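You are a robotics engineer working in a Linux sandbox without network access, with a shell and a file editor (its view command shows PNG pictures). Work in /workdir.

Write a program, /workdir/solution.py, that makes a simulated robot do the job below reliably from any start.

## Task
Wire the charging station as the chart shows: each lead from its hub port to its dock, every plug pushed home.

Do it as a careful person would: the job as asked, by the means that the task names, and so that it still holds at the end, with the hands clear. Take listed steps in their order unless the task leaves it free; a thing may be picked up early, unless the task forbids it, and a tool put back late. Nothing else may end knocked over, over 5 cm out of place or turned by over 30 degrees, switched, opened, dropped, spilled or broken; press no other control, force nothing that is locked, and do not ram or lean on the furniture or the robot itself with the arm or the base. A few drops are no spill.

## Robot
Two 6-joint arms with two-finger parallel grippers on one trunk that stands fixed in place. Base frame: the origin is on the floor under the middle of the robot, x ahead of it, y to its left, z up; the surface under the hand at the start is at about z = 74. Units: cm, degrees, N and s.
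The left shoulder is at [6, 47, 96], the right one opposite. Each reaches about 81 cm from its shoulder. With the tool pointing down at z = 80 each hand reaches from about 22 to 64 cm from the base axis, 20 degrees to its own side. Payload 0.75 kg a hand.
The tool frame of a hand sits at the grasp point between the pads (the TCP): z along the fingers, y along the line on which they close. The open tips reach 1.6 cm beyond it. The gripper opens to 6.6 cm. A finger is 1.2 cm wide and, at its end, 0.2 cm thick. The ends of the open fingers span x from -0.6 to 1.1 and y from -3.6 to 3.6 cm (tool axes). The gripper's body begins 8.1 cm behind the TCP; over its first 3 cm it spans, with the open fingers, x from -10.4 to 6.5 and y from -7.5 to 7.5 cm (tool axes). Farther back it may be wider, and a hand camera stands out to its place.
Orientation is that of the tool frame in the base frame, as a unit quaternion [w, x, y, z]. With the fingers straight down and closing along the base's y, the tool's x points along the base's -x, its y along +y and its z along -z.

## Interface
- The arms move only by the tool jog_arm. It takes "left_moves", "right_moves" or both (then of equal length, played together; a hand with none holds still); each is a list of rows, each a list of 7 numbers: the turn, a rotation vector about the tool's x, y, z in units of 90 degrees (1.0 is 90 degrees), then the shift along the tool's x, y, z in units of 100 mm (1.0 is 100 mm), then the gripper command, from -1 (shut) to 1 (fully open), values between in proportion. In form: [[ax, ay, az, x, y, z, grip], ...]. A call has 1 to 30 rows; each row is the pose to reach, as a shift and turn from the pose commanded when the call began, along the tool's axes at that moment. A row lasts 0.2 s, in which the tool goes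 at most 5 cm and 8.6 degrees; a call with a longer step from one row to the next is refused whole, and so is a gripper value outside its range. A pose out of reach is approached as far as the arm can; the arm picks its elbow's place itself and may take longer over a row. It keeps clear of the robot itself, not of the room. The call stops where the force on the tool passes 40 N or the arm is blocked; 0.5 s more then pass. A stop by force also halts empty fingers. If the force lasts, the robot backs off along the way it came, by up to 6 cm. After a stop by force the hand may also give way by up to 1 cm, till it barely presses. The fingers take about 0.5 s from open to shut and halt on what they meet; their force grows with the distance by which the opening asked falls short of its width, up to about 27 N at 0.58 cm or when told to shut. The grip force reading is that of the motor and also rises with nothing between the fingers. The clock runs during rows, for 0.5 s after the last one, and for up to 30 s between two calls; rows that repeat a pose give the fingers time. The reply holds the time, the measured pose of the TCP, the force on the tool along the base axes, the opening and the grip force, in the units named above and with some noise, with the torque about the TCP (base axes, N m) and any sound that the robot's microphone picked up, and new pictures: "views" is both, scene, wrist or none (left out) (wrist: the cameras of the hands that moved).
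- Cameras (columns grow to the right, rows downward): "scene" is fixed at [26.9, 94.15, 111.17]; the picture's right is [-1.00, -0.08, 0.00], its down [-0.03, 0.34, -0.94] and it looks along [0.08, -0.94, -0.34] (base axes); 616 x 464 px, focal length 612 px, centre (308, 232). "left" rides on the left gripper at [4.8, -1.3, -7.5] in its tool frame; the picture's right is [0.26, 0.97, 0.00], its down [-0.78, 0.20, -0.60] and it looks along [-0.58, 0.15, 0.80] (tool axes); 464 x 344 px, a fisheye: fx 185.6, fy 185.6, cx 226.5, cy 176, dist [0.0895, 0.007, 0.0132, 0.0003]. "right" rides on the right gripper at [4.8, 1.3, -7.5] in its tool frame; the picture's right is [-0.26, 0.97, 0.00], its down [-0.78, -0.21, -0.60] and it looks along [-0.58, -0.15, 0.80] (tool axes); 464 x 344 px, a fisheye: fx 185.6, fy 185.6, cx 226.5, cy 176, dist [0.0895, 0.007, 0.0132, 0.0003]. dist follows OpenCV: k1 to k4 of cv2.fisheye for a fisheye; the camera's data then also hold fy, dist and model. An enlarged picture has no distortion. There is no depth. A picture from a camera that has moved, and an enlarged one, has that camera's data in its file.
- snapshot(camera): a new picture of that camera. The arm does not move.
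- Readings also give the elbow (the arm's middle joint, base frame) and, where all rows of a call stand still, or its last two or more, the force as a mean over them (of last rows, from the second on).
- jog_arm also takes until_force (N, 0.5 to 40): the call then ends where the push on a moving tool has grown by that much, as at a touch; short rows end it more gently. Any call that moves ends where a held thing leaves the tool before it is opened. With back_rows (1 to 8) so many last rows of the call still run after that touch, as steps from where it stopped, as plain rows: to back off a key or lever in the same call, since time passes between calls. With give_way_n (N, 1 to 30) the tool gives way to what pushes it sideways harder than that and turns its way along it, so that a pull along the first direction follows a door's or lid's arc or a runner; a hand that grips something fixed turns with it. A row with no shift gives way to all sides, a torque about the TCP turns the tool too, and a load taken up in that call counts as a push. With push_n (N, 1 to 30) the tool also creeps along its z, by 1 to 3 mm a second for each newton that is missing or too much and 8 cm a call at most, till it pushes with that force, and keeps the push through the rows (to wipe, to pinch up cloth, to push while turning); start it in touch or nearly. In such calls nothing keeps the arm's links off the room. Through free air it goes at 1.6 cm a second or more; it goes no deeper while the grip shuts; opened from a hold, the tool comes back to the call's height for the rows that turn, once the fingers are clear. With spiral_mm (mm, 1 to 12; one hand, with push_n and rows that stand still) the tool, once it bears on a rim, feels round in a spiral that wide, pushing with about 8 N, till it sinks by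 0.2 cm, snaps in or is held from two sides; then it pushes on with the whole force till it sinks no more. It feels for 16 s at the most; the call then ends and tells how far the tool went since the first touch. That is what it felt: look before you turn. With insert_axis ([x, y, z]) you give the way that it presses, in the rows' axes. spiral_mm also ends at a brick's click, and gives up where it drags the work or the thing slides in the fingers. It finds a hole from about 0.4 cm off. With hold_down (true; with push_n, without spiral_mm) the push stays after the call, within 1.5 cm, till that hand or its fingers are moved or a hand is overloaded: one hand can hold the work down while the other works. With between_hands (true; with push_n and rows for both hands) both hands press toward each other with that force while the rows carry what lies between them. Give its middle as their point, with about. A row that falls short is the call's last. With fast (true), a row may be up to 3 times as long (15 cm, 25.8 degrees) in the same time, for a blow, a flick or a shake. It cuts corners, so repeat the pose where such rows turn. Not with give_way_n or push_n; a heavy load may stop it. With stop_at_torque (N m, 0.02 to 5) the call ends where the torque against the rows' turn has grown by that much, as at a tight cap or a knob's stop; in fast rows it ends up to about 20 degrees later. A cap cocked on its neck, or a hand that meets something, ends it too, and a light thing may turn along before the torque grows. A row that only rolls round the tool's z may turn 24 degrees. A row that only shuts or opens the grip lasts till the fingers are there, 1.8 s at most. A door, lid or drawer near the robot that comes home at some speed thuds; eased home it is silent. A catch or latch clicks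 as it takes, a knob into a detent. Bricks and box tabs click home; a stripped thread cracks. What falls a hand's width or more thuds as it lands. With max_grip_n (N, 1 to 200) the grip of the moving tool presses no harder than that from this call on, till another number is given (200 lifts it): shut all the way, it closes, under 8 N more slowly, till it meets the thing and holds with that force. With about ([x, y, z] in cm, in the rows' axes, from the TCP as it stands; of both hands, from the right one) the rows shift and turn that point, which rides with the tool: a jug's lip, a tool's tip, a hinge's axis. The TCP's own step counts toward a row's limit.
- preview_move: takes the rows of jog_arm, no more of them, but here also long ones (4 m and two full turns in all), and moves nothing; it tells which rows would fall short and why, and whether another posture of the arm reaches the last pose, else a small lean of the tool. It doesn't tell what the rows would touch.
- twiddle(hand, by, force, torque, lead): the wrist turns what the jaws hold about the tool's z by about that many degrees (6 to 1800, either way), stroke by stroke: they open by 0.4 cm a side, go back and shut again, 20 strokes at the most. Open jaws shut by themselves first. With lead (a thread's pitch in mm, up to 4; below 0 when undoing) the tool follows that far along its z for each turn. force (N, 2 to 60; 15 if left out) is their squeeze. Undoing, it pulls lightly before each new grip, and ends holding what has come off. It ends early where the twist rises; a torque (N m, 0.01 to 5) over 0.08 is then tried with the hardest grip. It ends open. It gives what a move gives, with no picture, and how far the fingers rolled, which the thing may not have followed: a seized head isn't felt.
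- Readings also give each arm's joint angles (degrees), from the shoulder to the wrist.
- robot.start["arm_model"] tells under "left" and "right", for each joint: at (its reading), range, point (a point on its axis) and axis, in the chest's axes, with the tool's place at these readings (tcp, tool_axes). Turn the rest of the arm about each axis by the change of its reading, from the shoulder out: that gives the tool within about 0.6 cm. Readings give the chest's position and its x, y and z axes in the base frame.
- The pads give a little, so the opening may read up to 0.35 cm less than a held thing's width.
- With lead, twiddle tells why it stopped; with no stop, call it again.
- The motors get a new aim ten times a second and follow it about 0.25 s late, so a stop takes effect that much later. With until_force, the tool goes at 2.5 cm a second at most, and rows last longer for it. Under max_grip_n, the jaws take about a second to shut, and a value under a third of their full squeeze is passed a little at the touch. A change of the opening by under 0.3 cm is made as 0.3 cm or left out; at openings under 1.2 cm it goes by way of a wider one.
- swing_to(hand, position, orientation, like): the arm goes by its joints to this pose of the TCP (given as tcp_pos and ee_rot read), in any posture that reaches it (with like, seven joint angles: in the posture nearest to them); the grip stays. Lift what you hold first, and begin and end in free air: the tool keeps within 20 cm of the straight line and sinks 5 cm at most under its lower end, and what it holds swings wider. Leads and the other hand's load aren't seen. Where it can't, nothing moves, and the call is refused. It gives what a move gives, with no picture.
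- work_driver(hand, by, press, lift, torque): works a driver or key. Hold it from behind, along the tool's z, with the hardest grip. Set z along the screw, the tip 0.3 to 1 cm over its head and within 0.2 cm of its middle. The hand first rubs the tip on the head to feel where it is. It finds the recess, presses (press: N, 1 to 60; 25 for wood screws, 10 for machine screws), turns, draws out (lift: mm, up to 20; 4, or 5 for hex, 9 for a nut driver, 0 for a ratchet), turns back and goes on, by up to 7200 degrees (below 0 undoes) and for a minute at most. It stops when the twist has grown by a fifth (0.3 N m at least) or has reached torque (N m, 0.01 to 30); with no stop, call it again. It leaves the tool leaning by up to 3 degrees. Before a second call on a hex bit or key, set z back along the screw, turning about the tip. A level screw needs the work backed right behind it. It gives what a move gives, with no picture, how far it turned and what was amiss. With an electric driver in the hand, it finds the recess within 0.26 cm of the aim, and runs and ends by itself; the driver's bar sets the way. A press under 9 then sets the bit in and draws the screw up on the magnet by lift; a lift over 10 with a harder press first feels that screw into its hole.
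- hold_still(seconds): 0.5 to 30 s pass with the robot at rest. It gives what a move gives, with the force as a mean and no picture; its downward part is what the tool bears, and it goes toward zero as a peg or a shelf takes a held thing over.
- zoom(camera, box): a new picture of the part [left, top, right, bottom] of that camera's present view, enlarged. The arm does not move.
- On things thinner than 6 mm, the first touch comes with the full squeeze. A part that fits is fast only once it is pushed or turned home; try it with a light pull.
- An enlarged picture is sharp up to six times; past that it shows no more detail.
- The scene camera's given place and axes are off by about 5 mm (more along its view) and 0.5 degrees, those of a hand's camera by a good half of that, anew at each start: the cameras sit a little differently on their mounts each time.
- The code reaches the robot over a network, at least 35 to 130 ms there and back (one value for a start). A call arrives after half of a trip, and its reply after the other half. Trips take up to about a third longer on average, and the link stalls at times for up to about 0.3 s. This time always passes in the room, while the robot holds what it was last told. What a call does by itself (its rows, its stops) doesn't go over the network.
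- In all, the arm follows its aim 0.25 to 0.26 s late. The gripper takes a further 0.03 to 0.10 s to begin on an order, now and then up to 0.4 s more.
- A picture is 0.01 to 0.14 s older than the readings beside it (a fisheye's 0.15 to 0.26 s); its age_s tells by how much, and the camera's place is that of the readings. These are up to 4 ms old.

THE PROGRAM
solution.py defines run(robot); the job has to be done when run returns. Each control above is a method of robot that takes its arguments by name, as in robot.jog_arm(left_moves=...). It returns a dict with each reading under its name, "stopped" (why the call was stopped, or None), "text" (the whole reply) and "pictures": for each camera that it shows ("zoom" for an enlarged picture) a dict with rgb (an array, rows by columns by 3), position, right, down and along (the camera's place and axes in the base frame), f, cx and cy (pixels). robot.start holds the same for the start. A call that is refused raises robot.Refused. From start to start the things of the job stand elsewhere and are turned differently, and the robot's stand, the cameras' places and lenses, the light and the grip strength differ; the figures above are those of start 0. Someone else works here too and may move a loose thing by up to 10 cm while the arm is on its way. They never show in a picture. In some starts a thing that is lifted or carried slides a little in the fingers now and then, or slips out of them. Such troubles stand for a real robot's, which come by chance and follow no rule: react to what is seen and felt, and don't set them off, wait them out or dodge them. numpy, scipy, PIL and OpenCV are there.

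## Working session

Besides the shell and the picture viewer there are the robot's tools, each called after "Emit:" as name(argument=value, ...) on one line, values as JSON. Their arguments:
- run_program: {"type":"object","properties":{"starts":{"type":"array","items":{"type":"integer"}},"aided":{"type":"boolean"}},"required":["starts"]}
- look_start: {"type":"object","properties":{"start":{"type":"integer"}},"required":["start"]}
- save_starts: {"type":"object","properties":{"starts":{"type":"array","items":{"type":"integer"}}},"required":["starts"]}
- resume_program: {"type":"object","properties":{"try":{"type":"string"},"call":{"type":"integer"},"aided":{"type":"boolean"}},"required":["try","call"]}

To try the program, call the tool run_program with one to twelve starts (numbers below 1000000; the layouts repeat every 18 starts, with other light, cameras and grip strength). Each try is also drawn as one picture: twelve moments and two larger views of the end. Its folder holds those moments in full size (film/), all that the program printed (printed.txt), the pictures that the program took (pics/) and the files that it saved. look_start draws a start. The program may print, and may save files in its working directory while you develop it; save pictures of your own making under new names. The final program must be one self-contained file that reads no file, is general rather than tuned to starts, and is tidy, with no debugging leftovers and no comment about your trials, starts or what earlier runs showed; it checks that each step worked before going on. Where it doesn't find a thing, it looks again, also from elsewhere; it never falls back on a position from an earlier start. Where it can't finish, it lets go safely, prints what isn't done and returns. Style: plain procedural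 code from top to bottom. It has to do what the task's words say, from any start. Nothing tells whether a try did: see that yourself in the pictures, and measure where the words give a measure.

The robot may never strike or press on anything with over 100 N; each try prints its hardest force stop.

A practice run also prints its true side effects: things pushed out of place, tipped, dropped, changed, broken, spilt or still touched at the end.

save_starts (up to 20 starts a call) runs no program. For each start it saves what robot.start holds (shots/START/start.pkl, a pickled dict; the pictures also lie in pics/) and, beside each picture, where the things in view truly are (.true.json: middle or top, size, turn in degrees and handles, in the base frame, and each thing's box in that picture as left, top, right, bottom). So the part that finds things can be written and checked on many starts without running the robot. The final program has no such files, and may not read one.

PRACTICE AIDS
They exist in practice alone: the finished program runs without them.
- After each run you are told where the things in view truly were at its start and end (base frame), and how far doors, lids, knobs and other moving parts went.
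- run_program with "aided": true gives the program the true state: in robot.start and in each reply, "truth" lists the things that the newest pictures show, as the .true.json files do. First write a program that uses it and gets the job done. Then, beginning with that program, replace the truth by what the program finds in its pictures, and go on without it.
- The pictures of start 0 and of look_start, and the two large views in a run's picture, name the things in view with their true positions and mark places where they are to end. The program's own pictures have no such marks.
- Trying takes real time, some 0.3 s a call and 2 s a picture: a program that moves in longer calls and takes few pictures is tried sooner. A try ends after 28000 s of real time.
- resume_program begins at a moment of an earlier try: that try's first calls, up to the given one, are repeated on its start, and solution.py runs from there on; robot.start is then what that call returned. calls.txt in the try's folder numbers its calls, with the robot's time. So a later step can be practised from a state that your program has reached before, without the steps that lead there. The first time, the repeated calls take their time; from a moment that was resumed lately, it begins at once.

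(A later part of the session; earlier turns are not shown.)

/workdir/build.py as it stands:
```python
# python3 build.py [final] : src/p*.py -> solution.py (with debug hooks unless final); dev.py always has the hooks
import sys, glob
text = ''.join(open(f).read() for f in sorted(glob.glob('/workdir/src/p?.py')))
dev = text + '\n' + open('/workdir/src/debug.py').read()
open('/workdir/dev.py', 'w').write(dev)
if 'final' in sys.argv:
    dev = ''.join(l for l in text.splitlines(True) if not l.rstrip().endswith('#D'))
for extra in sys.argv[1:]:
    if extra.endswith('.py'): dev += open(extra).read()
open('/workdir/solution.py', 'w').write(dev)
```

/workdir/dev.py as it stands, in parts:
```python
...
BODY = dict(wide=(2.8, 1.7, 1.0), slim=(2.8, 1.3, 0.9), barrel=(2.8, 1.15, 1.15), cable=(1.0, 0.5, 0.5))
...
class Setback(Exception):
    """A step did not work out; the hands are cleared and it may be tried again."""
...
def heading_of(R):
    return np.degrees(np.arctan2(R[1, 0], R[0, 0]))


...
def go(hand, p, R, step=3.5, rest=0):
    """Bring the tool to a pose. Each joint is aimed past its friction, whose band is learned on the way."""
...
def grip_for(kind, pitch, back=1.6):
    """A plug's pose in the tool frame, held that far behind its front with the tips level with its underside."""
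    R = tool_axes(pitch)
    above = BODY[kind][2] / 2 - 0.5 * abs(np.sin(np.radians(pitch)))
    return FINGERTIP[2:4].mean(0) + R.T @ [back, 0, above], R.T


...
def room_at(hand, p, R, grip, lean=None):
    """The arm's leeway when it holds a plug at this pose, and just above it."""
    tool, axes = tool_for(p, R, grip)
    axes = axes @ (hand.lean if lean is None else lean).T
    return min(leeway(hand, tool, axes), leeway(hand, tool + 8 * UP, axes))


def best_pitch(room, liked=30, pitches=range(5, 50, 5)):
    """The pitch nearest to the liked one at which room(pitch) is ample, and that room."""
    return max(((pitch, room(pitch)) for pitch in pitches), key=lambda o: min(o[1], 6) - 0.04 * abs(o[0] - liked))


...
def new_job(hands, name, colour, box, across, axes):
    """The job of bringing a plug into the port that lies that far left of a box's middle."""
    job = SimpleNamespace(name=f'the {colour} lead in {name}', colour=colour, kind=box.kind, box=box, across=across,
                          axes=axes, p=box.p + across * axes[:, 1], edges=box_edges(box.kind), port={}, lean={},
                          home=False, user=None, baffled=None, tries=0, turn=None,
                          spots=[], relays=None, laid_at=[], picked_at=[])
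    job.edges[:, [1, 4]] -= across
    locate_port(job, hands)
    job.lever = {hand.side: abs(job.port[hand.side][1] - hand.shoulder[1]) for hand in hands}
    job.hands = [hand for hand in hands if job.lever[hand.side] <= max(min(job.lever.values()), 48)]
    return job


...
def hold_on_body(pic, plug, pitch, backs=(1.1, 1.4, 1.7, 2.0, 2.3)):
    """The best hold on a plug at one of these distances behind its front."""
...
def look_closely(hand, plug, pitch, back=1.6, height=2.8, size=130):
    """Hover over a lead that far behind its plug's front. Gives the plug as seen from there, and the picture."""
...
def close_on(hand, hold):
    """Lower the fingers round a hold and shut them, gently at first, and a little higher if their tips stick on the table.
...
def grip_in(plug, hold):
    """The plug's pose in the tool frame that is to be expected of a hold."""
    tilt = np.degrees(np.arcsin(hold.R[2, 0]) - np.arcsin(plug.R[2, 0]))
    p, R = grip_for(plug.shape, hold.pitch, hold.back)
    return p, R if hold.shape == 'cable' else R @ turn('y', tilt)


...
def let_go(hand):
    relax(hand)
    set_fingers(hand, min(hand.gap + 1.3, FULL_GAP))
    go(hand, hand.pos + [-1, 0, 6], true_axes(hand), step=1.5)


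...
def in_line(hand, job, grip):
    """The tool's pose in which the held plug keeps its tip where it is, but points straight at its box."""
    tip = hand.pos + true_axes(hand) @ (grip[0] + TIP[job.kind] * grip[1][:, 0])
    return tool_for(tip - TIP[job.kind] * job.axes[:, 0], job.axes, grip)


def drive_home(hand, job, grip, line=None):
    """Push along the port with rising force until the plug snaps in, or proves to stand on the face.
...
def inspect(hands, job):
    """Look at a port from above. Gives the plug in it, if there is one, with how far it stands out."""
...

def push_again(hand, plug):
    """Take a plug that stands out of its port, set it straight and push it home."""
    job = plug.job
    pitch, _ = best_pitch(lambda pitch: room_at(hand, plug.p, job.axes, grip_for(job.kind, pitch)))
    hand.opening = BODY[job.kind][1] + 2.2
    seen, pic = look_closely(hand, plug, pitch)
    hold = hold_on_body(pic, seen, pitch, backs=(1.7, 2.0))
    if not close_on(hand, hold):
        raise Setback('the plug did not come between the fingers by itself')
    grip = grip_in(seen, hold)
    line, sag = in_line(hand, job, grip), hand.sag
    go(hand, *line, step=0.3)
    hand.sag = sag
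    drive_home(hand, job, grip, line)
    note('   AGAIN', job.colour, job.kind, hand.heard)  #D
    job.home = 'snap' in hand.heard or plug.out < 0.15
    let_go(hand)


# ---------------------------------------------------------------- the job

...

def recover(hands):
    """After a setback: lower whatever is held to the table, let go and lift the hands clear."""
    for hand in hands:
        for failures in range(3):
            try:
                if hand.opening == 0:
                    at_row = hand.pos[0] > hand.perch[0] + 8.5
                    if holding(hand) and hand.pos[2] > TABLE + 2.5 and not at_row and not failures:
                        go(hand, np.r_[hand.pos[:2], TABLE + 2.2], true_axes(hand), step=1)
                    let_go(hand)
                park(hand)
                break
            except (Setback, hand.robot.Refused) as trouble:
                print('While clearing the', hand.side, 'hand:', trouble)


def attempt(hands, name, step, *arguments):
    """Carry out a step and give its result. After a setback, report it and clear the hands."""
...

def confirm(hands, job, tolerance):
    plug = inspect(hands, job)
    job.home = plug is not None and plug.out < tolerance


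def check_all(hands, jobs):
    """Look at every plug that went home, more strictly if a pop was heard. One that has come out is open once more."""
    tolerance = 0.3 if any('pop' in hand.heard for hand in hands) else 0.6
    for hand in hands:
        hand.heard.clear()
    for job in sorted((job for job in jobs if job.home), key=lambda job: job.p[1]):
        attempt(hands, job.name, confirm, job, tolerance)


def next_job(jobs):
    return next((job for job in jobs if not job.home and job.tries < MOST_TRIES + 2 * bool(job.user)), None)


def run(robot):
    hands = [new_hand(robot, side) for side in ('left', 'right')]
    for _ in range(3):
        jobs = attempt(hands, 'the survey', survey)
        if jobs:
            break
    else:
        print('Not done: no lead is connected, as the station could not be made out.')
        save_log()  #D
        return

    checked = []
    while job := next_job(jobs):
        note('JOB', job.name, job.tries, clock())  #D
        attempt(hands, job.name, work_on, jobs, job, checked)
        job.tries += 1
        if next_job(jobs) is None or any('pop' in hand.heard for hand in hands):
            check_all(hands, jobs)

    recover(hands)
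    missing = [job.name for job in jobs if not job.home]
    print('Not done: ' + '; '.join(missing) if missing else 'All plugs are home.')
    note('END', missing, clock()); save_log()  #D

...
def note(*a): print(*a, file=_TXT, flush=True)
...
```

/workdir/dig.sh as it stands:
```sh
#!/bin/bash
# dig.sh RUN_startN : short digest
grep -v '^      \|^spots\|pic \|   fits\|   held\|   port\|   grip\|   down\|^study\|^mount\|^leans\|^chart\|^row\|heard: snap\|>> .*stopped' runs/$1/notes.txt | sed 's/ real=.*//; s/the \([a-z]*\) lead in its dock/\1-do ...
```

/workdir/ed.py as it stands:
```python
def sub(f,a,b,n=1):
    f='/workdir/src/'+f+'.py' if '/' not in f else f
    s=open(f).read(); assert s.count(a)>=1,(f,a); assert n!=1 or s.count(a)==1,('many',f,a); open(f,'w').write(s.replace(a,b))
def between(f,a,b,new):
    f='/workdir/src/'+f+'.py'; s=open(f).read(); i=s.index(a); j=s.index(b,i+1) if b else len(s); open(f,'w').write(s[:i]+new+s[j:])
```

Emit:
run_program(starts=[122,123,124,125,126,127,128,129,130,131,132,133])

```text
start 122: the program ran to its end; ended at 553 s after 539 calls; force stops 0; side effects: none; picture: runs/038_start122/film.png
truly, at the start (base frame, cm): green lead middle [32.7, 8.8, 74.2]; green wide plug middle [46.1, 3.0, 74.5], turned -77.0 degrees; green slim plug middle [42.6, 17.6, 74.5], turned -77.0 degrees; red lead middle [32.2, 27.4, 74.2]; red wide plug middle [46.1, 26.2, 74.5], turned -62.0 degrees; red barrel plug middle [39.2, 39.5, 74.6], turned -62.0 degrees; yellow lead middle [26.4, -32.4, 74.2]; yellow wide plug middle [39.9, -28.8, 74.5], turned -108.0 degrees; yellow barrel plug middle [35.3, -43.1, 74.6], turned -108.0 degrees; orange lead middle [25.3, -12.7, 74.2]; orange wide plug middle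 [30.9, 0.1, 74.5], turned -56.0 degrees; orange slim plug middle [39.1, -12.5, 74.5], turned -56.0 degrees; wiring chart middle [74.7, -1.1, 87.3], turned -96.0 degrees
truly, at the end (base frame, cm): green lead middle [38.2, 20.7, 75.0]; green wide plug middle [48.0, 6.0, 76.4], turned -91.0 degrees; green slim plug middle [47.9, 34.4, 76.4], turned -89.0 degrees; red lead middle [39.9, -6.9, 75.8]; red wide plug middle [48.0, 2.0, 76.4], turned -89.0 degrees; red barrel plug middle [48.0, -19.5, 76.4], turned -91.0 degrees; yellow lead middle [38.2, 10.6, 76.6]; yellow wide plug middle [48.0, -2.0, 76.4], turned -91.0 degrees; yellow barrel plug middle [48.1, 19.5, 76.3], turned -90.0 degrees; orange lead middle [38.0, -20.0, 75.0]; orange wide plug middle [48.0, -6.0, 76.4], turned -90.0 degrees; orange slim plug middle [47.9, -34.3, 76.4], turned -97.0 degrees
All plugs are home.

start 123: the program ran to its end; ended at 696 s after 660 calls; force stops 0; side effects: none; picture: runs/038_start123/film.png
truly, at the start (base frame, cm): green lead middle [28.7, 20.0, 74.2]; green wide plug middle [35.2, 8.6, 74.5], turned -123.0 degrees; green slim plug middle [43.2, 21.2, 74.5], turned -123.0 degrees; red lead middle [26.2, 38.6, 74.2]; red wide plug middle [33.5, 26.8, 74.5], turned -116.0 degrees; red barrel plug middle [40.0, 40.3, 74.6], turned -116.0 degrees; yellow lead middle [33.3, -26.0, 74.2]; yellow wide plug middle [43.8, -17.0, 74.5], turned -82.0 degrees; yellow barrel plug middle [45.9, -31.8, 74.6], turned -82.0 degrees; orange lead middle [26.7, -1.9, 74.2]; orange wide plug middle [40.3, 0.8, 74.5], turned -111.0 degrees; orange slim plug middle [34.8, -13.1, 74.5], turned -111.0 degrees
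truly, at the end (base frame, cm): green lead middle [38.1, 24.6, 75.0]; green wide plug middle [48.0, 11.1, 76.4], turned -91.0 degrees; green slim plug middle [47.9, 39.4, 76.4], turned -87.0 degrees; red lead middle [37.8, -5.0, 76.8]; red wide plug middle [48.0, 6.9, 76.4], turned -86.0 degrees; red barrel plug middle [48.0, -14.5, 76.4], turned -89.0 degrees; yellow lead middle [39.1, 13.6, 77.0]; yellow wide plug middle [48.0, 3.1, 76.4], turned -91.0 degrees; yellow barrel plug middle [48.1, 24.5, 76.4], turned -90.0 degrees; orange lead middle [38.0, -15.1, 75.0]; orange wide plug middle [48.0, -1.0, 76.3], turned -88.0 degrees; orange slim plug middle [47.9, -29.3, 76.4], turned -97.0 degrees
All plugs are home.

start 124: the program ran to its end; ended at 626 s after 616 calls; force stops 0; side effects: none; picture: runs/038_start124/film.png
truly, at the start (base frame, cm): green lead middle [31.4, 15.2, 74.3]; green wide plug middle [44.0, 9.4, 74.5], turned -82.0 degrees; green slim plug middle [41.9, 24.2, 74.5], turned -82.0 degrees; red lead middle [28.8, 32.2, 74.2]; red wide plug middle [42.6, 30.7, 74.5], turned -64.0 degrees; red barrel plug middle [35.9, 44.1, 74.6], turned -64.0 degrees; yellow lead middle [39.2, -40.7, 74.2]; yellow wide plug middle [44.1, -27.7, 74.5], turned -54.0 degrees; yellow barrel plug middle [53.1, -39.8, 74.6], turned -54.0 degrees; orange lead middle [38.6, 8.9, 74.2]; orange wide plug middle [52.1, 12.3, 74.5], turned -109.0 degrees; orange slim plug middle [47.2, -1.9, 74.5], turned -109.0 degrees; wiring chart middle [80.1, -4.0, 87.3], turned -95.0 degrees
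truly, at the end (base frame, cm): green lead middle [43.1, 25.1, 75.0]; green wide plug middle [53.0, 11.0, 76.4], turned -90.0 degrees; green slim plug middle [52.9, 39.5, 76.4], turned -89.0 degrees; red lead middle [43.6, -4.1, 76.9]; red wide plug middle [53.0, 7.0, 76.4], turned -89.0 degrees; red barrel plug middle [52.9, -14.4, 76.4], turned -91.0 degrees; yellow lead middle [42.9, 14.6, 77.0]; yellow wide plug middle [53.0, 3.0, 76.4], turned -91.0 degrees; yellow barrel plug middle [53.1, 24.5, 76.4], turned -90.0 degrees; orange lead middle [43.2, -15.0, 74.9]; orange wide plug middle [53.0, -1.0, 76.4], turned -89.0 degrees; orange slim plug middle [52.9, -29.5, 76.4], turned -90.0 degrees
All plugs are home.

start 125: the program ran to its end; ended at 706 s after 646 calls; force stops 0; side effects: none; picture: runs/038_start125/film.png
truly, at the start (base frame, cm): green lead middle [25.1, 16.1, 74.3]; green wide plug middle [33.4, 4.9, 74.5], turned -110.0 degrees; green slim plug middle [38.6, 19.0, 74.5], turned -111.0 degrees; red lead middle [30.4, 28.0, 74.2]; red wide plug middle [45.5, 25.5, 74.5], turned -56.0 degrees; red barrel plug middle [37.0, 37.8, 74.6], turned -56.0 degrees; yellow lead middle [33.5, -28.1, 74.2]; yellow wide plug middle [44.5, -19.6, 74.5], turned -85.0 degrees; yellow barrel plug middle [45.9, -34.5, 74.6], turned -85.0 degrees; orange lead middle [28.9, 2.0, 74.2]; orange wide plug middle [42.8, 2.2, 74.5], turned -122.0 degrees; orange slim plug middle [34.8, -10.5, 74.5], turned -122.0 degrees
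truly, at the end (base frame, cm): green lead middle [38.0, 25.0, 74.9]; green wide plug middle [47.9, 11.1, 76.3], turned -91.0 degrees; green slim plug middle [47.9, 39.5, 76.4], turned -88.0 degrees; red lead middle [38.9, -5.4, 76.1]; red wide plug middle [48.0, 7.0, 76.4], turned -89.0 degrees; red barrel plug middle [48.1, -14.4, 76.4], turned -91.0 degrees; yellow lead middle [38.1, 14.8, 77.0]; yellow wide plug middle [48.0, 3.1, 76.4], turned -92.0 degrees; yellow barrel plug middle [48.1, 24.6, 76.4], turned -91.0 degrees; orange lead middle [38.1, -15.4, 74.9]; orange wide plug middle [48.0, -1.0, 76.3], turned -89.0 degrees; orange slim plug middle [47.9, -29.4, 76.4], turned -92.0 degrees
All plugs are home.

start 126: the program ran to its end; ended at 684 s after 673 calls; force stops 0; side effects: none; picture: runs/038_start126/film.png
truly, at the start (base frame, cm): green lead middle [28.8, 21.4, 74.2]; green wide plug middle [36.9, 10.1, 74.5], turned -112.0 degrees; green slim plug middle [42.4, 24.0, 74.5], turned -112.0 degrees; red lead middle [26.5, 39.2, 74.2]; red wide plug middle [37.7, 31.0, 74.5], turned -94.0 degrees; red barrel plug middle [38.7, 46.0, 74.6], turned -94.0 degrees; yellow lead middle [27.6, -24.5, 74.2]; yellow wide plug middle [41.5, -25.1, 74.5], turned -125.0 degrees; yellow barrel plug middle [32.9, -37.4, 74.6], turned -125.0 degrees; orange lead middle [31.8, 7.6, 74.3]; orange wide plug middle [45.4, 10.8, 74.5], turned -110.0 degrees; orange slim plug middle [40.3, -3.3, 74.5], turned -110.0 degrees; wiring chart middle [73.1, -0.9, 87.3], turned -96.0 degrees
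truly, at the end (base frame, cm): green lead middle [38.2, 25.3, 75.0]; green wide plug middle [48.0, 11.0, 76.4], turned -90.0 degrees; green slim plug middle [47.9, 39.5, 76.4], turned -89.0 degrees; red lead middle [39.8, -2.2, 75.6]; red wide plug middle [48.0, 6.9, 76.4], turned -88.0 degrees; red barrel plug middle [48.1, -14.5, 76.4], turned -91.0 degrees; yellow lead middle [38.0, 15.0, 77.1]; yellow wide plug middle [48.0, 3.0, 76.4], turned -91.0 degrees; yellow barrel plug middle [48.0, 24.5, 76.5], turned -90.0 degrees; orange lead middle [38.1, -15.2, 74.9]; orange wide plug middle [48.0, -1.1, 76.3], turned -88.0 degrees; orange slim plug middle [47.9, -29.4, 76.4], turned -93.0 degrees
All plugs are home.

start 127: the program ran to its end; ended at 683 s after 649 calls; force stops 0; side effects: none; picture: runs/038_start127/film.png
truly, at the start (base frame, cm): green lead middle [27.5, 20.5, 74.4]; green wide plug middle [36.0, 9.5, 74.5], turned -112.0 degrees; green slim plug middle [40.9, 23.6, 74.5], turned -109.0 degrees; red lead middle [34.2, 32.1, 74.2]; red wide plug middle [48.0, 31.3, 74.5], turned -60.0 degrees; red barrel plug middle [40.6, 44.4, 74.6], turned -60.0 degrees; yellow lead middle [29.3, -18.9, 74.2]; yellow wide plug middle [43.2, -18.4, 74.5], turned -121.0 degrees; yellow barrel plug middle [35.5, -31.3, 74.6], turned -121.0 degrees; orange lead middle [31.5, 0.8, 74.2]; orange wide plug middle [44.8, 4.8, 74.5], turned -106.0 degrees; orange slim plug middle [40.6, -9.6, 74.5], turned -106.0 degrees
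truly, at the end (base frame, cm): green lead middle [38.2, 25.2, 75.0]; green wide plug middle [48.0, 11.0, 76.4], turned -90.0 degrees; green slim plug middle [47.9, 39.5, 76.4], turned -89.0 degrees; red lead middle [38.4, -5.9, 76.5]; red wide plug middle [48.0, 7.0, 76.4], turned -89.0 degrees; red barrel plug middle [48.1, -14.5, 76.4], turned -90.0 degrees; yellow lead middle [39.1, 13.4, 76.9]; yellow wide plug middle [48.0, 3.1, 76.4], turned -91.0 degrees; yellow barrel plug middle [48.1, 24.5, 76.4], turned -90.0 degrees; orange lead middle [38.2, -15.4, 74.9]; orange wide plug middle [48.0, -1.1, 76.3], turned -88.0 degrees; orange slim plug middle [47.9, -29.5, 76.4], turned -91.0 degrees
All plugs are home.

start 128: the program ran to its end; ended at 727 s after 658 calls; force stops 0; side effects: none; picture: runs/038_start128/film.png
truly, at the start (base frame, cm): green lead middle [32.6, 16.7, 74.3]; green wide plug middle [43.2, 7.7, 74.5], turned -98.0 degrees; green slim plug middle [45.1, 22.6, 74.5], turned -97.0 degrees; red lead middle [33.7, 29.2, 74.3]; red wide plug middle [47.6, 28.8, 74.5], turned -59.0 degrees; red barrel plug middle [39.9, 41.6, 74.6], turned -59.0 degrees; yellow lead middle [29.5, -30.7, 74.2]; yellow wide plug middle [39.6, -21.1, 74.5], turned -79.0 degrees; yellow barrel plug middle [42.5, -35.9, 74.6], turned -79.0 degrees; orange lead middle [26.4, -6.3, 74.2]; orange wide plug middle [38.1, 1.2, 74.5], turned -90.0 degrees; orange slim plug middle [37.9, -13.8, 74.5], turned -90.0 degrees
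truly, at the end (base frame, cm): green lead middle [41.9, 21.3, 76.1]; green wide plug middle [48.0, 11.0, 76.3], turned -90.0 degrees; green slim plug middle [47.9, 39.2, 76.4], turned -82.0 degrees; red lead middle [42.1, 2.4, 76.3]; red wide plug middle [48.0, 7.0, 76.4], turned -91.0 degrees; red barrel plug middle [47.9, -14.4, 76.5], turned -92.0 degrees; yellow lead middle [39.6, 12.7, 75.6]; yellow wide plug middle [47.9, 3.1, 76.3], turned -92.0 degrees; yellow barrel plug middle [48.1, 24.5, 76.4], turned -89.0 degrees; orange lead middle [38.2, -15.3, 75.0]; orange wide plug middle [48.0, -1.0, 76.3], turned -89.0 degrees; orange slim plug middle [47.9, -29.5, 76.4], turned -92.0 degrees
All plugs are home.

start 129: the program ran to its end; ended at 779 s after 695 calls; force stops 0; side effects: none; picture: runs/038_start129/film.png
truly, at the start (base frame, cm): green lead middle [35.6, 3.3, 74.2]; green wide plug middle [48.2, -2.5, 74.5], turned -82.0 degrees; green slim plug middle [46.0, 12.3, 74.5], turned -82.0 degrees; red lead middle [28.0, 19.3, 74.3]; red wide plug middle [38.4, 9.9, 74.6], turned -102.0 degrees; red barrel plug middle [40.7, 24.7, 74.6], turned -100.0 degrees; yellow lead middle [30.2, -40.4, 74.2]; yellow wide plug middle [36.8, -28.1, 74.5], turned -61.0 degrees; yellow barrel plug middle [44.1, -41.1, 74.6], turned -61.0 degrees; orange lead middle [30.4, -12.9, 74.2]; orange wide plug middle [43.2, -7.3, 74.5], turned -99.0 degrees; orange slim plug middle [40.7, -22.1, 74.5], turned -99.0 degrees
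truly, at the end (base frame, cm): green lead middle [43.1, 15.2, 74.9]; green wide plug middle [53.0, 1.0, 76.3], turned -90.0 degrees; green slim plug middle [52.9, 29.4, 76.4], turned -88.0 degrees; red lead middle [44.1, -13.3, 77.0]; red wide plug middle [53.0, -3.1, 76.4], turned -89.0 degrees; red barrel plug middle [53.1, -24.5, 76.4], turned -90.0 degrees; yellow lead middle [43.3, 5.7, 76.7]; yellow wide plug middle [53.0, -7.0, 76.4], turned -91.0 degrees; yellow barrel plug middle [52.9, 14.4, 76.4], turned -88.0 degrees; orange lead middle [43.2, -25.2, 75.1]; orange wide plug middle [53.0, -11.0, 76.4], turned -89.0 degrees; orange slim plug middle [52.9, -39.4, 76.4], turned -93.0 degrees
All plugs are home.

start 130: the program ran to its end; ended at 658 s after 623 calls; force stops 0; side effects: none; picture: runs/038_start130/film.png
truly, at the start (base frame, cm): green lead middle [30.3, 14.3, 74.2]; green wide plug middle [44.2, 15.1, 74.5], turned -54.0 degrees; green slim plug middle [35.4, 27.2, 74.5], turned -54.0 degrees; red lead middle [31.9, 47.2, 74.2]; red wide plug middle [40.6, 36.4, 74.5], turned -108.0 degrees; red barrel plug middle [45.3, 50.6, 74.6], turned -108.0 degrees; yellow lead middle [30.8, -34.0, 74.2]; yellow wide plug middle [37.0, -21.6, 74.5], turned -59.0 degrees; yellow barrel plug middle [44.7, -34.4, 74.6], turned -59.0 degrees; orange lead middle [27.2, -5.6, 74.2]; orange wide plug middle [37.9, 3.2, 74.5], turned -83.0 degrees; orange slim plug middle [39.6, -11.7, 74.5], turned -83.0 degrees
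truly, at the end (base frame, cm): green lead middle [38.0, 25.2, 75.0]; green wide plug middle [48.0, 11.1, 76.4], turned -91.0 degrees; green slim plug middle [47.9, 39.4, 76.4], turned -86.0 degrees; red lead middle [38.5, -6.3, 76.3]; red wide plug middle [48.0, 6.9, 76.4], turned -87.0 degrees; red barrel plug middle [48.1, -14.5, 76.4], turned -90.0 degrees; yellow lead middle [38.9, 13.5, 77.1]; yellow wide plug middle [48.0, 3.1, 76.4], turned -91.0 degrees; yellow barrel plug middle [48.0, 24.5, 76.5], turned -90.0 degrees; orange lead middle [38.1, -15.2, 75.0]; orange wide plug middle [48.0, -1.0, 76.3], turned -89.0 degrees; orange slim plug middle [47.9, -29.4, 76.4], turned -93.0 degrees
All plugs are home.

start 131: the program ran to its end; ended at 744 s after 654 calls; force stops 0; side effects: none; picture: runs/038_start131/film.png
truly, at the start (base frame, cm): green lead middle [25.4, 22.3, 74.3]; green wide plug middle [36.1, 13.6, 74.5], turned -94.0 degrees; green slim plug middle [37.8, 28.7, 74.5], turned -97.0 degrees; red lead middle [33.5, 49.8, 74.2]; red wide plug middle [43.1, 39.8, 74.5], turned -103.0 degrees; red barrel plug middle [46.7, 54.3, 74.6], turned -104.0 degrees; yellow lead middle [26.0, -26.8, 74.2]; yellow wide plug middle [33.1, -14.9, 74.5], turned -63.0 degrees; yellow barrel plug middle [39.8, -28.3, 74.6], turned -63.0 degrees; orange lead middle [32.7, 9.9, 74.2]; orange wide plug middle [46.7, 10.0, 74.5], turned -122.0 degrees; orange slim plug middle [38.5, -2.6, 74.5], turned -123.0 degrees; wiring chart middle [74.7, 6.4, 87.3], turned -93.0 degrees
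truly, at the end (base frame, cm): green lead middle [38.1, 29.9, 75.0]; green wide plug middle [48.0, 16.0, 76.4], turned -90.0 degrees; green slim plug middle [47.9, 44.5, 76.4], turned -89.0 degrees; red lead middle [38.4, -1.0, 76.5]; red wide plug middle [48.0, 12.0, 76.4], turned -90.0 degrees; red barrel plug middle [48.1, -9.5, 76.4], turned -90.0 degrees; yellow lead middle [38.8, 18.6, 77.1]; yellow wide plug middle [47.9, 8.1, 76.3], turned -92.0 degrees; yellow barrel plug middle [48.0, 29.5, 76.5], turned -89.0 degrees; orange lead middle [38.0, -9.5, 74.9]; orange wide plug middle [48.0, 4.0, 76.3], turned -90.0 degrees; orange slim plug middle [47.9, -24.2, 76.4], turned -98.0 degrees
the red lead in its dock: the lead did not come between the fingers by itself
All plugs are home.

start 132: the program ran to its end; ended at 670 s after 642 calls; force stops 0; side effects: none; picture: runs/038_start132/film.png
truly, at the start (base frame, cm): green lead middle [32.9, 4.4, 74.2]; green wide plug middle [44.3, -3.5, 74.5], turned -92.0 degrees; green slim plug middle [44.7, 11.5, 74.5], turned -92.0 degrees; red lead middle [39.3, 48.8, 74.2]; red wide plug middle [46.3, 36.8, 74.5], turned -117.0 degrees; red barrel plug middle [53.1, 50.1, 74.6], turned -117.0 degrees; yellow lead middle [27.3, -32.8, 74.2]; yellow wide plug middle [36.7, -22.5, 74.5], turned -75.0 degrees; yellow barrel plug middle [40.5, -37.0, 74.6], turned -75.0 degrees; orange lead middle [27.1, -6.7, 74.3]; orange wide plug middle [34.8, 4.9, 74.5], turned -65.0 degrees; orange slim plug middle [40.7, -8.9, 74.5], turned -66.0 degrees
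truly, at the end (base frame, cm): green lead middle [38.1, 25.2, 75.0]; green wide plug middle [48.0, 11.0, 76.4], turned -91.0 degrees; green slim plug middle [47.9, 39.5, 76.4], turned -89.0 degrees; red lead middle [37.9, -4.8, 76.7]; red wide plug middle [48.0, 7.0, 76.4], turned -90.0 degrees; red barrel plug middle [48.0, -14.5, 76.4], turned -90.0 degrees; yellow lead middle [39.1, 13.2, 76.9]; yellow wide plug middle [48.0, 3.0, 76.4], turned -90.0 degrees; yellow barrel plug middle [48.0, 24.5, 76.4], turned -90.0 degrees; orange lead middle [38.2, -15.3, 74.9]; orange wide plug middle [48.0, -1.0, 76.3], turned -90.0 degrees; orange slim plug middle [47.9, -29.5, 76.4], turned -91.0 degrees
All plugs are home.

start 133: the program ran to its end; ended at 647 s after 631 calls; force stops 0; side effects: none; picture: runs/038_start133/film.png
truly, at the start (base frame, cm): green lead middle [31.8, 7.9, 74.2]; green wide plug middle [42.1, -1.4, 74.5], turned -99.0 degrees; green slim plug middle [44.4, 13.4, 74.5], turned -99.0 degrees; red lead middle [26.2, 32.6, 74.2]; red wide plug middle [34.9, 21.8, 74.5], turned -108.0 degrees; red barrel plug middle [39.7, 36.1, 74.6], turned -108.0 degrees; yellow lead middle [32.4, -40.2, 74.2]; yellow wide plug middle [41.1, -29.3, 74.5], turned -71.0 degrees; yellow barrel plug middle [45.9, -43.5, 74.6], turned -71.0 degrees; orange lead middle [32.9, -9.2, 74.2]; orange wide plug middle [46.8, -8.1, 74.5], turned -118.0 degrees; orange slim plug middle [39.7, -21.3, 74.5], turned -118.0 degrees; wiring chart middle [72.3, 3.4, 87.3], turned -89.0 degrees
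truly, at the end (base frame, cm): green lead middle [38.1, 15.4, 75.0]; green wide plug middle [48.0, 1.1, 76.4], turned -92.0 degrees; green slim plug middle [47.9, 29.5, 76.4], turned -89.0 degrees; red lead middle [37.6, -14.1, 76.8]; red wide plug middle [48.0, -3.0, 76.4], turned -90.0 degrees; red barrel plug middle [48.1, -24.5, 76.4], turned -90.0 degrees; yellow lead middle [43.0, -0.8, 77.3]; yellow wide plug middle [48.0, -7.0, 76.4], turned -91.0 degrees; yellow barrel plug middle [48.0, 14.4, 76.4], turned -87.0 degrees; orange lead middle [38.1, -25.3, 74.9]; orange wide plug middle [48.0, -11.0, 76.3], turned -89.0 degrees; orange slim plug middle [47.9, -39.4, 76.3], turned -94.0 degrees
All plugs are home.
```

```bash
cd /workdir && cp -r src src_v10; for r in 038_start122 038_start123 038_start131 038_start124; do echo == $r; awk '/RESULT orange slim/{for(i=1;i<=n;i++)print b[i]; print; exit} /JOB/{n=0} {b[++n]=$0}' runs/$r/notes.txt | grep -v "^spots\|pic \|fits\|low\|clear\|hemmed" | cut -c1-120 | tail -19; grep -B2 "inspect orange slim" runs/$r/notes.txt | grep -v pic | sed 's/.*(array/(array/' | cut -c1-150; done
```

```text
== 038_start122
   held [-1.45  0.02  1.74] [ 0.1 13.   0. ] 6.8 1.0 1.19 30.1 1
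   held [-1.36  0.01  1.73] [-0.  13.3  0. ] 6.9 1.0 1.19 30.3 1
   port [ 0.02 -0.21  0.13] [-0.1 -0.6  0. ] 0.92 14.4 [-0.02  0.01 -0.  ]
   held [-1.37  0.    1.72] [ 0.1 13.4  0. ] 6.9 1.0 1.19 30.2 1
   port [-0.1  -0.01  0.11] [ 0.1 -0.2  0. ] 0.82 13.8 [ 0.1   0.01 -0.08]
      at 1.2 -1.09 [ 0.06 -0.02]
      at 0.7 -0.78 [ 0.04 -0.02]
      at 0.4 -0.5 [-0.02 -0.04]
      at 0.18 -0.38 [-0.01 -0.07]
      at 0.0 -0.05 [-0.05 -0.  ]
      f 3 0.03 [-0.05 -0.06] [-3.   0.3 -1.4] 1.19
      f 6 0.16 [-0.04 -0.07] [-5.5 -0.5 -2.8] 1.19
      f 9 0.21 [-0.05 -0.04] [-8.6  1.2 -4. ] 1.19
      f 12 0.29 [-0.05 -0.07] [-10.9   0.6  -4.6] 1.19
      f 15 0.36 [ 0.01 -0.06] [-15.    0.   -4.8] 1.19
      f 18 0.46 [-0.01 -0.04] [-12.1  -0.2  -6.9] 1.19
   >> 139.1 ['heard: snap']
      f 20 0.63 [ 0.01 -0.04] [-15.5  -0.2 -10.4] 1.19
   RESULT orange slim right snap 0.63
(array([ 49.46, -34.65,  76.37]), array([-7., -0.,  0.]))
   inspect orange slim [ 0.2   0.17 -0.14] 0.74 [-0.01  0.05 -0.04] out 0.14
== 038_start123
route right 20 slim [ 35.9 -14.3  74.2] -21 True
   grip slim 1.7 1.6 -0.03 down [0.01 0.04 0.19] [ 0.   0.1 -0.2] gap -0.02 5.0 167.8
   held [-1.48 -0.01  2.1 ] [ 0.1 19.8 -0. ] 6.2 1.0 1.2 30.5 1
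   held [-1.48  0.02  2.12] [-0.1 19.5 -0. ] 6.1 1.0 1.2 30.5 1
   port [ 0.27 -0.4   0.  ] [-0.5 -0.6  0.1] 0.9 16.4 [-0.27  0.04  0.13]
   held [-1.5   0.01  2.06] [-0.1 19.7 -0. ] 6.1 1.0 1.2 30.2 1
   port [-0.11  0.03  0.08] [-0.   0.2 -0. ] 0.87 15.4 [ 0.11  0.01 -0.05]
      at 1.2 -1.24 [ 0.06 -0.11]
      at 0.7 -0.69 [-0.    0.01]
      at 0.4 -0.4 [ 0.05 -0.06]
      at 0.18 -0.03 [0.04 0.  ]
      at 0.0 0.01 [ 0.06 -0.03]
      f 3 0.08 [ 0.05 -0.02] [-5.1 -0.8 -1.9] 1.2
      f 6 0.18 [ 0.05 -0.07] [-7.1 -0.2 -1.3] 1.2
      f 9 0.32 [ 0.07 -0.04] [-8.8 -0.4 -2.6] 1.2
      f 12 0.39 [ 0.06 -0.06] [-13.4   0.2  -3.8] 1.2
   >> 184.2 ['heard: snap']
      f 15 0.61 [ 0.05 -0.06] [-11.7   0.3  -5.5] 1.2
   RESULT orange slim right snap 0.61
(array([ 49.49, -29.8 ,  76.36]), array([-7., -1., -0.]))
   inspect orange slim [ 0.08  0.35 -0.1 ] 0.75 [-0.02  0.04 -0.  ] out 0.13
== 038_start131
   grip slim 1.7 1.6 -0.03 down [0.03 0.41 0.21] [-0.8  0.6  1.2] gap -0.04 7.7 154.3
   held [-1.39  0.04  2.57] [ 0.3 28.3  0.1] 5.7 1.0 1.18 28.3 1
   held [-1.33  0.01  2.55] [-0.1 29.1 -0. ] 5.6 0.94 1.18 27.3 1
   port [-0.1   0.07  0.06] [ 0.1 -0.1 -0. ] 0.91 14.8 [ 0.1  -0.01 -0.03]
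   held [-1.35  0.01  2.54] [-0.1 29.1 -0. ] 5.5 0.89 1.18 27.5 1
   port [ 0.04 -0.01 -0.01] [ 0. -0.  0.] 0.92 16.5 [-0.04  0.01  0.01]
      at 1.2 -1.19 [-0.07  0.06]
      at 0.7 -0.79 [-0.06 -0.13]
      at 0.4 -0.38 [ 0.06 -0.08]
      at 0.18 -0.19 [0.11 0.04]
      at 0.0 -0.0 [0.09 0.04]
      f 3 0.05 [0.1  0.04] [-4.8 -0.6  1. ] 1.18
      f 6 0.13 [0.05 0.04] [-9.8 -0.7  2.7] 1.18
      f 9 0.23 [0.02 0.03] [-9.9 -0.2 -2.3] 1.18
      f 12 0.32 [-0.01  0.04] [-12.9  -1.7  -0.8] 1.18
      f 15 0.51 [-0.04  0.04] [-12.4   1.8  -3.6] 1.18
   >> 173.7 ['heard: snap']
      f 18 0.64 [-0.07  0.05] [-11.9   1.5  -3.2] 1.18
   RESULT orange slim right snap 0.64
(array([ 49.6 , -24.29,  76.45]), array([-8., -1.,  0.]))
   inspect orange slim [ 0.12  0.   -0.02] 0.87 [ 0.    0.05 -0.04] out 0.14
== 038_start124
route right 25 slim [48.7 -2.4 74.5] -19 True
   grip slim 1.7 1.6 -0.03 down [-0.06  0.1   0.08] [-3.4 -3.4  4.2] gap -0.05 9.4 146.8
   held [-1.37  0.    2.14] [ 0.1 24.7  0.1] 5.6 1.0 1.18 31.8 1
   held [-1.35 -0.01  2.16] [ 0. 25.  0.] 5.5 1.0 1.18 30.8 1
   port [-0.09  0.05  0.03] [-0.1 -0.2  0. ] 0.92 14.3 [ 0.09 -0.02 -0.03]
   held [-1.39  0.    2.19] [-0.1 24.7  0. ] 5.5 0.72 1.18 31.8 1
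   port [-0.01  0.02 -0.  ] [ 0.  0. -0.] 0.91 14.9 [0.01 0.02 0.  ]
      at 1.2 -1.19 [ 0.03 -0.03]
      at 0.7 -0.71 [0.1  0.02]
      at 0.4 -0.38 [-0.02  0.02]
      at 0.18 -0.25 [0.06 0.05]
      at 0.0 -0.05 [ 0.05 -0.04]
      f 3 0.09 [ 0.03 -0.05] [-5.1 -0.4  0.2] 1.18
      f 6 0.16 [ 0.04 -0.06] [-7.2 -0.6 -0.5] 1.18
      f 9 0.28 [-0.   -0.05] [-11.4  -1.1   0.7] 1.18
      f 12 0.51 [ 0.   -0.04] [-11.4  -0.6  -1.2] 1.18
   >> 163.5 ['heard: snap']
      f 15 0.68 [-0.03 -0.07] [-17.5  -0.9  -0.7] 1.18
   RESULT orange slim right snap 0.68
(array([ 54.57, -29.47,  76.33]), array([-0., -1.,  0.]))
   inspect orange slim [ 0.07 -0.02 -0.08] 0.85 [0.04 0.   0.  ] out 0.06
```

```bash
cd /workdir && ./dig.sh 038_start131 | cut -c1-190 | head -20; grep -E " (17[3-9]|18[0-3])\.[0-9]" runs/038_start131/calls.txt | tr '\n' '|'; cat > solution.py <<'E'
def run(robot):
    pass
E
```

```text
JOB orange-dock 0 t=69.4|aside yellow barrel right 5 [ 41.2 -27.6 74.4] 26| clearance 5.6 True| hemmed 0.0 0.0| put [ 37.5 -31.9 74.5]
orange-dock 1 t=100.7|aside yellow wide right 5 [ 34.5 -14.2 74.3] 26| clearance 12.2 True| hemmed 0.0 0.0| put [ 43.5 -39.4 74.5]
orange-dock 2 t=135.1|route right 30 slim [40.1 -3.4 74.4] -33 True| clearance 9.0 True| hemmed 0.0 0.0| R snap 0.64
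green-dock 0 t=178.2|aside red barrel left 5 [48.1 54. 74.5] -14| clearance 1.8 True| hemmed 0.0 0.0| put [37.5 55.6 74.5]
green-dock 1 t=209.7|aside red wide left 5 [44.7 39.4 74.3] -14| clearance 3.1 True| hemmed 0.0 0.0| put [43.5 53.1 74.5]
green-dock 2 t=240.3|route left 10 slim [39.5 29.1 74.1] 9 True| clearance 9.1 True| hemmed 0.0 0.0| R snap 0.65
orange-hub 0 t=289.9|route left 30 wide [47.4 10.4 74.3] 29 True| clearance 2.1 True| hemmed 0.0 0.0| R snap 0.7
green-hub 0 t=332.7|route left 25 wide [37. 7.1 74.4] -78 True| clearance 8.1 True| hemmed 0.0 0.0| R snap 0.9
yellow-hub 0 t=376.0|route right 5 wide [ 43.3 -39.5 74.3] -14 False| clearance 6.0 True| hemmed 0.0 0.0| put [34.5 3.1 74.5]
yellow-hub 1 t=411.6|route left 30 wide [34.6 4.5 74.3] 31 True| clearance 14.5 True| hemmed 0.0 0.0| R snap 0.56
yellow-dock 0 t=455.1|route right 25 barrel [ 36.4 -27.6 74.6] -74 False| clearance 9.2 True| hemmed 0.0 0.0| put [34.5 -1.9 74.5]
yellow-dock 1 t=493.8|route left 20 barrel [34.6 -1.7 74.6] -2 True| clearance 16.0 True| hemmed 0.21 0.0| R snap 0.92
red-hub 0 t=539.2|route left 10 wide [43.2 53.8 74.3] 32 True| clearance 3.5 True| hemmed 0.0 0.0| R snap 0.81
red-dock 0 t=584.7|route left 25 barrel [37.6 41.2 74.3] 47 False| clearance 9.6 True| hemmed 1.0 0.0| clearance 9.6 False|SETBACK the lead did not come between the fingers by itself
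red-dock 1 t=638.1|route left 25 barrel [37. 41.7 74.4] 58 False| clearance 9.4 True| hemmed 0.43 0.0| put [34.5 3.1 74.5]
red-dock 2 t=671.6|route right 30 barrel [35.8 9.5 74.5] 23 True| clearance 14.1 True| hemmed 0.0 0.0| R snap 1.0| insp orange slim 0.14| insp red barrel 0.06| insp orange wide -0.06| insp y
146 173.7 s jog_arm|147 174.9 s jog_arm|148 176.3 s jog_arm|149 176.5 s preview_move|150 178.2 s jog_arm|151 178.3 s preview_move|152 180.6 s jog_arm|153 181.4 s swing_to|154 181.6 s snapshot|155 181.8 s snapshot|156 183.5 s preview_move|
```

Emit:
resume_program(try="038_start131", call=146)

```text
start 131: the program ran to its end; ended at 174 s after 0 calls; force stops 0; side effects: charge lead orange b is still touched; picture: runs/039_start131/film.png
truly, at the start (base frame, cm): green lead middle [25.4, 22.3, 74.3]; green wide plug middle [36.1, 13.6, 74.5], turned -94.0 degrees; green slim plug middle [37.8, 28.7, 74.5], turned -97.0 degrees; red lead middle [33.5, 49.8, 74.2]; red wide plug middle [43.1, 39.8, 74.5], turned -103.0 degrees; red barrel plug middle [46.7, 54.3, 74.6], turned -104.0 degrees; yellow lead middle [26.0, -26.8, 74.2]; yellow wide plug middle [33.1, -14.9, 74.5], turned -63.0 degrees; yellow barrel plug middle [39.8, -28.3, 74.6], turned -63.0 degrees; orange lead middle [32.7, 9.9, 74.2]; orange wide plug middle [46.7, 10.0, 74.5], turned -122.0 degrees; orange slim plug middle [38.5, -2.6, 74.5], turned -123.0 degrees; wiring chart middle [74.7, 6.4, 87.3], turned -93.0 degrees
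truly, at the end (base frame, cm): green lead middle [27.2, 16.4, 74.3]; green wide plug middle [36.4, -0.1, 74.6], turned -132.0 degrees; green slim plug middle [37.8, 28.6, 74.5], turned -82.0 degrees; red lead middle [33.5, 49.8, 74.2]; red wide plug middle [43.1, 39.8, 74.5], turned -103.0 degrees; red barrel plug middle [46.7, 54.3, 74.6], turned -104.0 degrees; yellow lead middle [29.1, -38.3, 74.4]; yellow wide plug middle [41.8, -39.2, 74.6], turned -104.0 degrees; orange lead middle [38.7, -7.9, 74.9]; orange wide plug middle [46.2, 9.2, 74.5], turned -59.0 degrees; orange slim plug middle [47.8, -24.5, 76.5], turned -90.0 degrees; wiring chart middle [74.7, 6.4, 87.3], turned -93.0 degrees
```

Emit:
resume_program(try="038_start131", call=147)

```text
start 131: the program ran to its end; ended at 175 s after 0 calls; force stops 0; side effects: charge lead orange b is still touched; picture: runs/040_start131/film.png
truly, at the start (base frame, cm): green lead middle [25.4, 22.3, 74.3]; green wide plug middle [36.1, 13.6, 74.5], turned -94.0 degrees; green slim plug middle [37.8, 28.7, 74.5], turned -97.0 degrees; red lead middle [33.5, 49.8, 74.2]; red wide plug middle [43.1, 39.8, 74.5], turned -103.0 degrees; red barrel plug middle [46.7, 54.3, 74.6], turned -104.0 degrees; yellow lead middle [26.0, -26.8, 74.2]; yellow wide plug middle [33.1, -14.9, 74.5], turned -63.0 degrees; yellow barrel plug middle [39.8, -28.3, 74.6], turned -63.0 degrees; orange lead middle [32.7, 9.9, 74.2]; orange wide plug middle [46.7, 10.0, 74.5], turned -122.0 degrees; orange slim plug middle [38.5, -2.6, 74.5], turned -123.0 degrees; wiring chart middle [74.7, 6.4, 87.3], turned -93.0 degrees
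truly, at the end (base frame, cm): green lead middle [27.2, 16.4, 74.3]; green wide plug middle [36.4, -0.1, 74.6], turned -132.0 degrees; green slim plug middle [37.8, 28.6, 74.5], turned -82.0 degrees; red lead middle [33.5, 49.8, 74.2]; red wide plug middle [43.1, 39.8, 74.5], turned -103.0 degrees; red barrel plug middle [46.7, 54.3, 74.6], turned -104.0 degrees; yellow lead middle [29.1, -38.3, 74.4]; yellow wide plug middle [41.8, -39.2, 74.6], turned -104.0 degrees; orange lead middle [38.7, -7.9, 74.9]; orange wide plug middle [46.1, 9.2, 74.5], turned -59.0 degrees; orange slim plug middle [47.9, -24.5, 76.5], turned -89.0 degrees; wiring chart middle [74.7, 6.4, 87.3], turned -93.0 degrees
```

Emit:
resume_program(try="038_start131", call=153)

```text
start 131: the program ran to its end; ended at 182 s after 0 calls; force stops 0; side effects: none; picture: runs/041_start131/film.png
truly, at the start (base frame, cm): green lead middle [25.4, 22.3, 74.3]; green wide plug middle [36.1, 13.6, 74.5], turned -94.0 degrees; green slim plug middle [37.8, 28.7, 74.5], turned -97.0 degrees; red lead middle [33.5, 49.8, 74.2]; red wide plug middle [43.1, 39.8, 74.5], turned -103.0 degrees; red barrel plug middle [46.7, 54.3, 74.6], turned -104.0 degrees; yellow lead middle [26.0, -26.8, 74.2]; yellow wide plug middle [33.1, -14.9, 74.5], turned -63.0 degrees; yellow barrel plug middle [39.8, -28.3, 74.6], turned -63.0 degrees; orange lead middle [32.7, 9.9, 74.2]; orange wide plug middle [46.7, 10.0, 74.5], turned -122.0 degrees; orange slim plug middle [38.5, -2.6, 74.5], turned -123.0 degrees; wiring chart middle [74.7, 6.4, 87.3], turned -93.0 degrees
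truly, at the end (base frame, cm): green lead middle [27.3, 16.2, 74.3]; green wide plug middle [36.6, -0.3, 74.6], turned -132.0 degrees; green slim plug middle [37.8, 28.6, 74.5], turned -81.0 degrees; red lead middle [33.5, 49.8, 74.2]; red wide plug middle [43.1, 39.8, 74.5], turned -103.0 degrees; red barrel plug middle [46.7, 54.3, 74.6], turned -104.0 degrees; yellow lead middle [29.1, -38.3, 74.4]; yellow wide plug middle [41.8, -39.2, 74.6], turned -104.0 degrees; yellow barrel plug middle [36.0, -33.1, 74.6], turned -35.0 degrees; orange lead middle [38.3, -8.0, 74.7]; orange wide plug middle [46.1, 9.2, 74.5], turned -59.0 degrees; orange slim plug middle [47.9, -24.2, 76.5], turned -97.0 degrees
```

Emit:
resume_program(try="038_start131", call=148)

```text
start 131: the program ran to its end; ended at 176 s after 0 calls; force stops 0; side effects: charge lead orange b is still touched; picture: runs/042_start131/film.png
truly, at the start (base frame, cm): green lead middle [25.4, 22.3, 74.3]; green wide plug middle [36.1, 13.6, 74.5], turned -94.0 degrees; green slim plug middle [37.8, 28.7, 74.5], turned -97.0 degrees; red lead middle [33.5, 49.8, 74.2]; red wide plug middle [43.1, 39.8, 74.5], turned -103.0 degrees; red barrel plug middle [46.7, 54.3, 74.6], turned -104.0 degrees; yellow lead middle [26.0, -26.8, 74.2]; yellow wide plug middle [33.1, -14.9, 74.5], turned -63.0 degrees; yellow barrel plug middle [39.8, -28.3, 74.6], turned -63.0 degrees; orange lead middle [32.7, 9.9, 74.2]; orange wide plug middle [46.7, 10.0, 74.5], turned -122.0 degrees; orange slim plug middle [38.5, -2.6, 74.5], turned -123.0 degrees; wiring chart middle [74.7, 6.4, 87.3], turned -93.0 degrees
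truly, at the end (base frame, cm): green lead middle [27.3, 16.2, 74.3]; green wide plug middle [36.6, -0.3, 74.6], turned -132.0 degrees; green slim plug middle [37.8, 28.6, 74.5], turned -81.0 degrees; red lead middle [33.5, 49.8, 74.2]; red wide plug middle [43.1, 39.8, 74.5], turned -103.0 degrees; red barrel plug middle [46.7, 54.3, 74.6], turned -104.0 degrees; yellow lead middle [29.1, -38.3, 74.4]; yellow wide plug middle [41.8, -39.2, 74.6], turned -104.0 degrees; orange lead middle [38.2, -8.0, 74.7]; orange wide plug middle [46.1, 9.2, 74.5], turned -59.0 degrees; orange slim plug middle [47.9, -24.2, 76.5], turned -97.0 degrees; wiring chart middle [74.7, 6.4, 87.3], turned -93.0 degrees
```

```bash
cd /workdir && cat solution.py && cat > t_yaw.py <<'E'
import glob,re,numpy as np,collections
Y=collections.defaultdict(list)
for f in sorted(glob.glob('runs/03[4-8]_start*/notes.txt')):
    t=open(f).read()
    for m in re.finditer(r'array\(\[([^\]]*)\]\)\)\n   \[pic \d+ inspect\]\n   inspect (\w+ \w+).* out ([-\d.]+)',t):
        Y[m[2]].append((float(m[1].split(',')[0]),float(m[1].split(',')[1]),float(m[3]),f.split('/')[1]))
for k,v in Y.items():
    a=np.array([x[0] for x in v]); b=np.array([x[1] for x in v])
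    print(k,len(v),dict(sorted(collections.Counter(a.astype(int).tolist()).items())),'pitch',b.min(),b.max(),[x[3] for x in v if abs(x[0])>=5])
E
python3 t_yaw.py
```

```text
def run(robot):
    pass
red wide 67 {-2: 2, -1: 3, 0: 12, 1: 30, 2: 8, 3: 10, 4: 1, 5: 1} pitch -3.0 3.0 ['034_start19']
yellow wide 66 {-4: 1, -3: 3, -2: 10, -1: 39, 0: 12, 2: 1} pitch -3.0 3.0 []
orange slim 61 {-8: 3, -7: 2, -6: 1, -5: 2, -4: 4, -3: 12, -2: 13, -1: 21, 0: 2, 1: 1} pitch -2.0 1.0 ['034_start35', '035_start44', '036_start104', '037_start115', '037_start122', '038_start122', '038_start123', '038_start131']
red barrel 64 {-3: 3, -2: 5, -1: 20, 0: 29, 1: 7} pitch -1.0 4.0 []
orange wide 64 {-2: 2, -1: 3, 0: 22, 1: 33, 2: 3, 3: 1} pitch -4.0 3.0 []
green wide 64 {-2: 3, -1: 32, 0: 24, 1: 3, 2: 2} pitch -5.0 1.0 []
yellow barrel 63 {-1: 6, 0: 21, 1: 32, 2: 2, 3: 1, 4: 1} pitch -2.0 4.0 []
green slim 66 {1: 24, 2: 23, 3: 11, 4: 5, 5: 2, 8: 1} pitch -2.0 2.0 ['035_start23', '036_start108', '038_start128']
```

```bash
cd /workdir && cat > e4.py <<'E'
from ed import *
between('p5','def push_again(hand, plug):','# ---------------------------------------------------------------- the job','''def set_straight(hand, plug):
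    """Grip a plug that sticks in its port and turn it into line. Gives the grip, and that pose of the tool."""
    job = plug.job
    pitch, _ = best_pitch(lambda pitch: room_at(hand, plug.p, job.axes, grip_for(job.kind, pitch)))
    hand.opening = BODY[job.kind][1] + 2.2
    seen, pic = look_closely(hand, plug, pitch)
    hold = hold_on_body(pic, seen, pitch, backs=(1.7, 2.0))
    if not close_on(hand, hold):
        raise Setback('the plug did not come between the fingers by itself')
    grip = grip_in(seen, hold)
    line, sag = in_line(hand, job, grip), hand.sag
    go(hand, *line, step=0.3)
    hand.sag = sag
    return grip, line


def push_again(hand, plug):
    """Set a plug straight that stands out of its port, and push it home."""
    drive_home(hand, plug.job, *set_straight(hand, plug))
    note('   AGAIN', plug.job.colour, plug.job.kind, hand.heard)  #D
    plug.job.home = 'snap' in hand.heard or plug.out < 0.15
    let_go(hand)


''')
between('p5','def confirm(hands, job, tolerance):','def next_job','''def confirm(hands, job, tolerance):
    """See that a plug is still home. If it has been drawn askew, set it straight, once, and look again."""
    plug = inspect(hands, job)
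    job.home = plug is not None and plug.out < tolerance
    if job.home and not job.righted and abs(heading_of(job.axes.T @ plug.R)) > 4.5:
        note('   RIGHTING', job.name, round(heading_of(job.axes.T @ plug.R), 1))  #D
        job.righted = True
        set_straight(job.user, plug)
        let_go(job.user)
        confirm(hands, job, tolerance)


def pop_heard(hands):
    return any('pop' in hand.heard for hand in hands)


def check_all(hands, jobs):
    """Look at every plug that went home, more strictly after a pop, and over again if one is heard meanwhile.
    A plug that has come out is open once more."""
    for _ in range(3):
        tolerance = 0.3 if pop_heard(hands) else 0.6
        for hand in hands:
            hand.heard.clear()
        for job in sorted((job for job in jobs if job.home), key=lambda job: job.p[1]):
            attempt(hands, job.name, confirm, job, tolerance)
        recover(hands)
        if not pop_heard(hands):
            return


''')
sub('p5',"""        if next_job(jobs) is None or any('pop' in hand.heard for hand in hands):
            check_all(hands, jobs)

    recover(hands)
""","""        if next_job(jobs) is None or pop_heard(hands):
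            check_all(hands, jobs)

""")
sub('p5','''    """After a setback: lower whatever is held to the table, let go and lift the hands clear."""''','''    """Lower whatever is held to the table, let go and lift the hands clear."""''')
sub('p5','recover(hands)','clear_hands(hands)',0)
sub('p4',"home=False, user=None, baffled=None, tries=0, turn=None,","home=False, righted=False, user=None, baffled=None, tries=0, turn=None,")
E
python3 e4.py && python3 build.py && python3 -c "import dev" && grep -n "clear_hands\|recover" src/*.py; wc -l solution.py
```

```text
src/p5.py:718:def clear_hands(hands):
src/p5.py:741:        clear_hands(hands)
src/p5.py:770:        clear_hands(hands)
1807 solution.py
```

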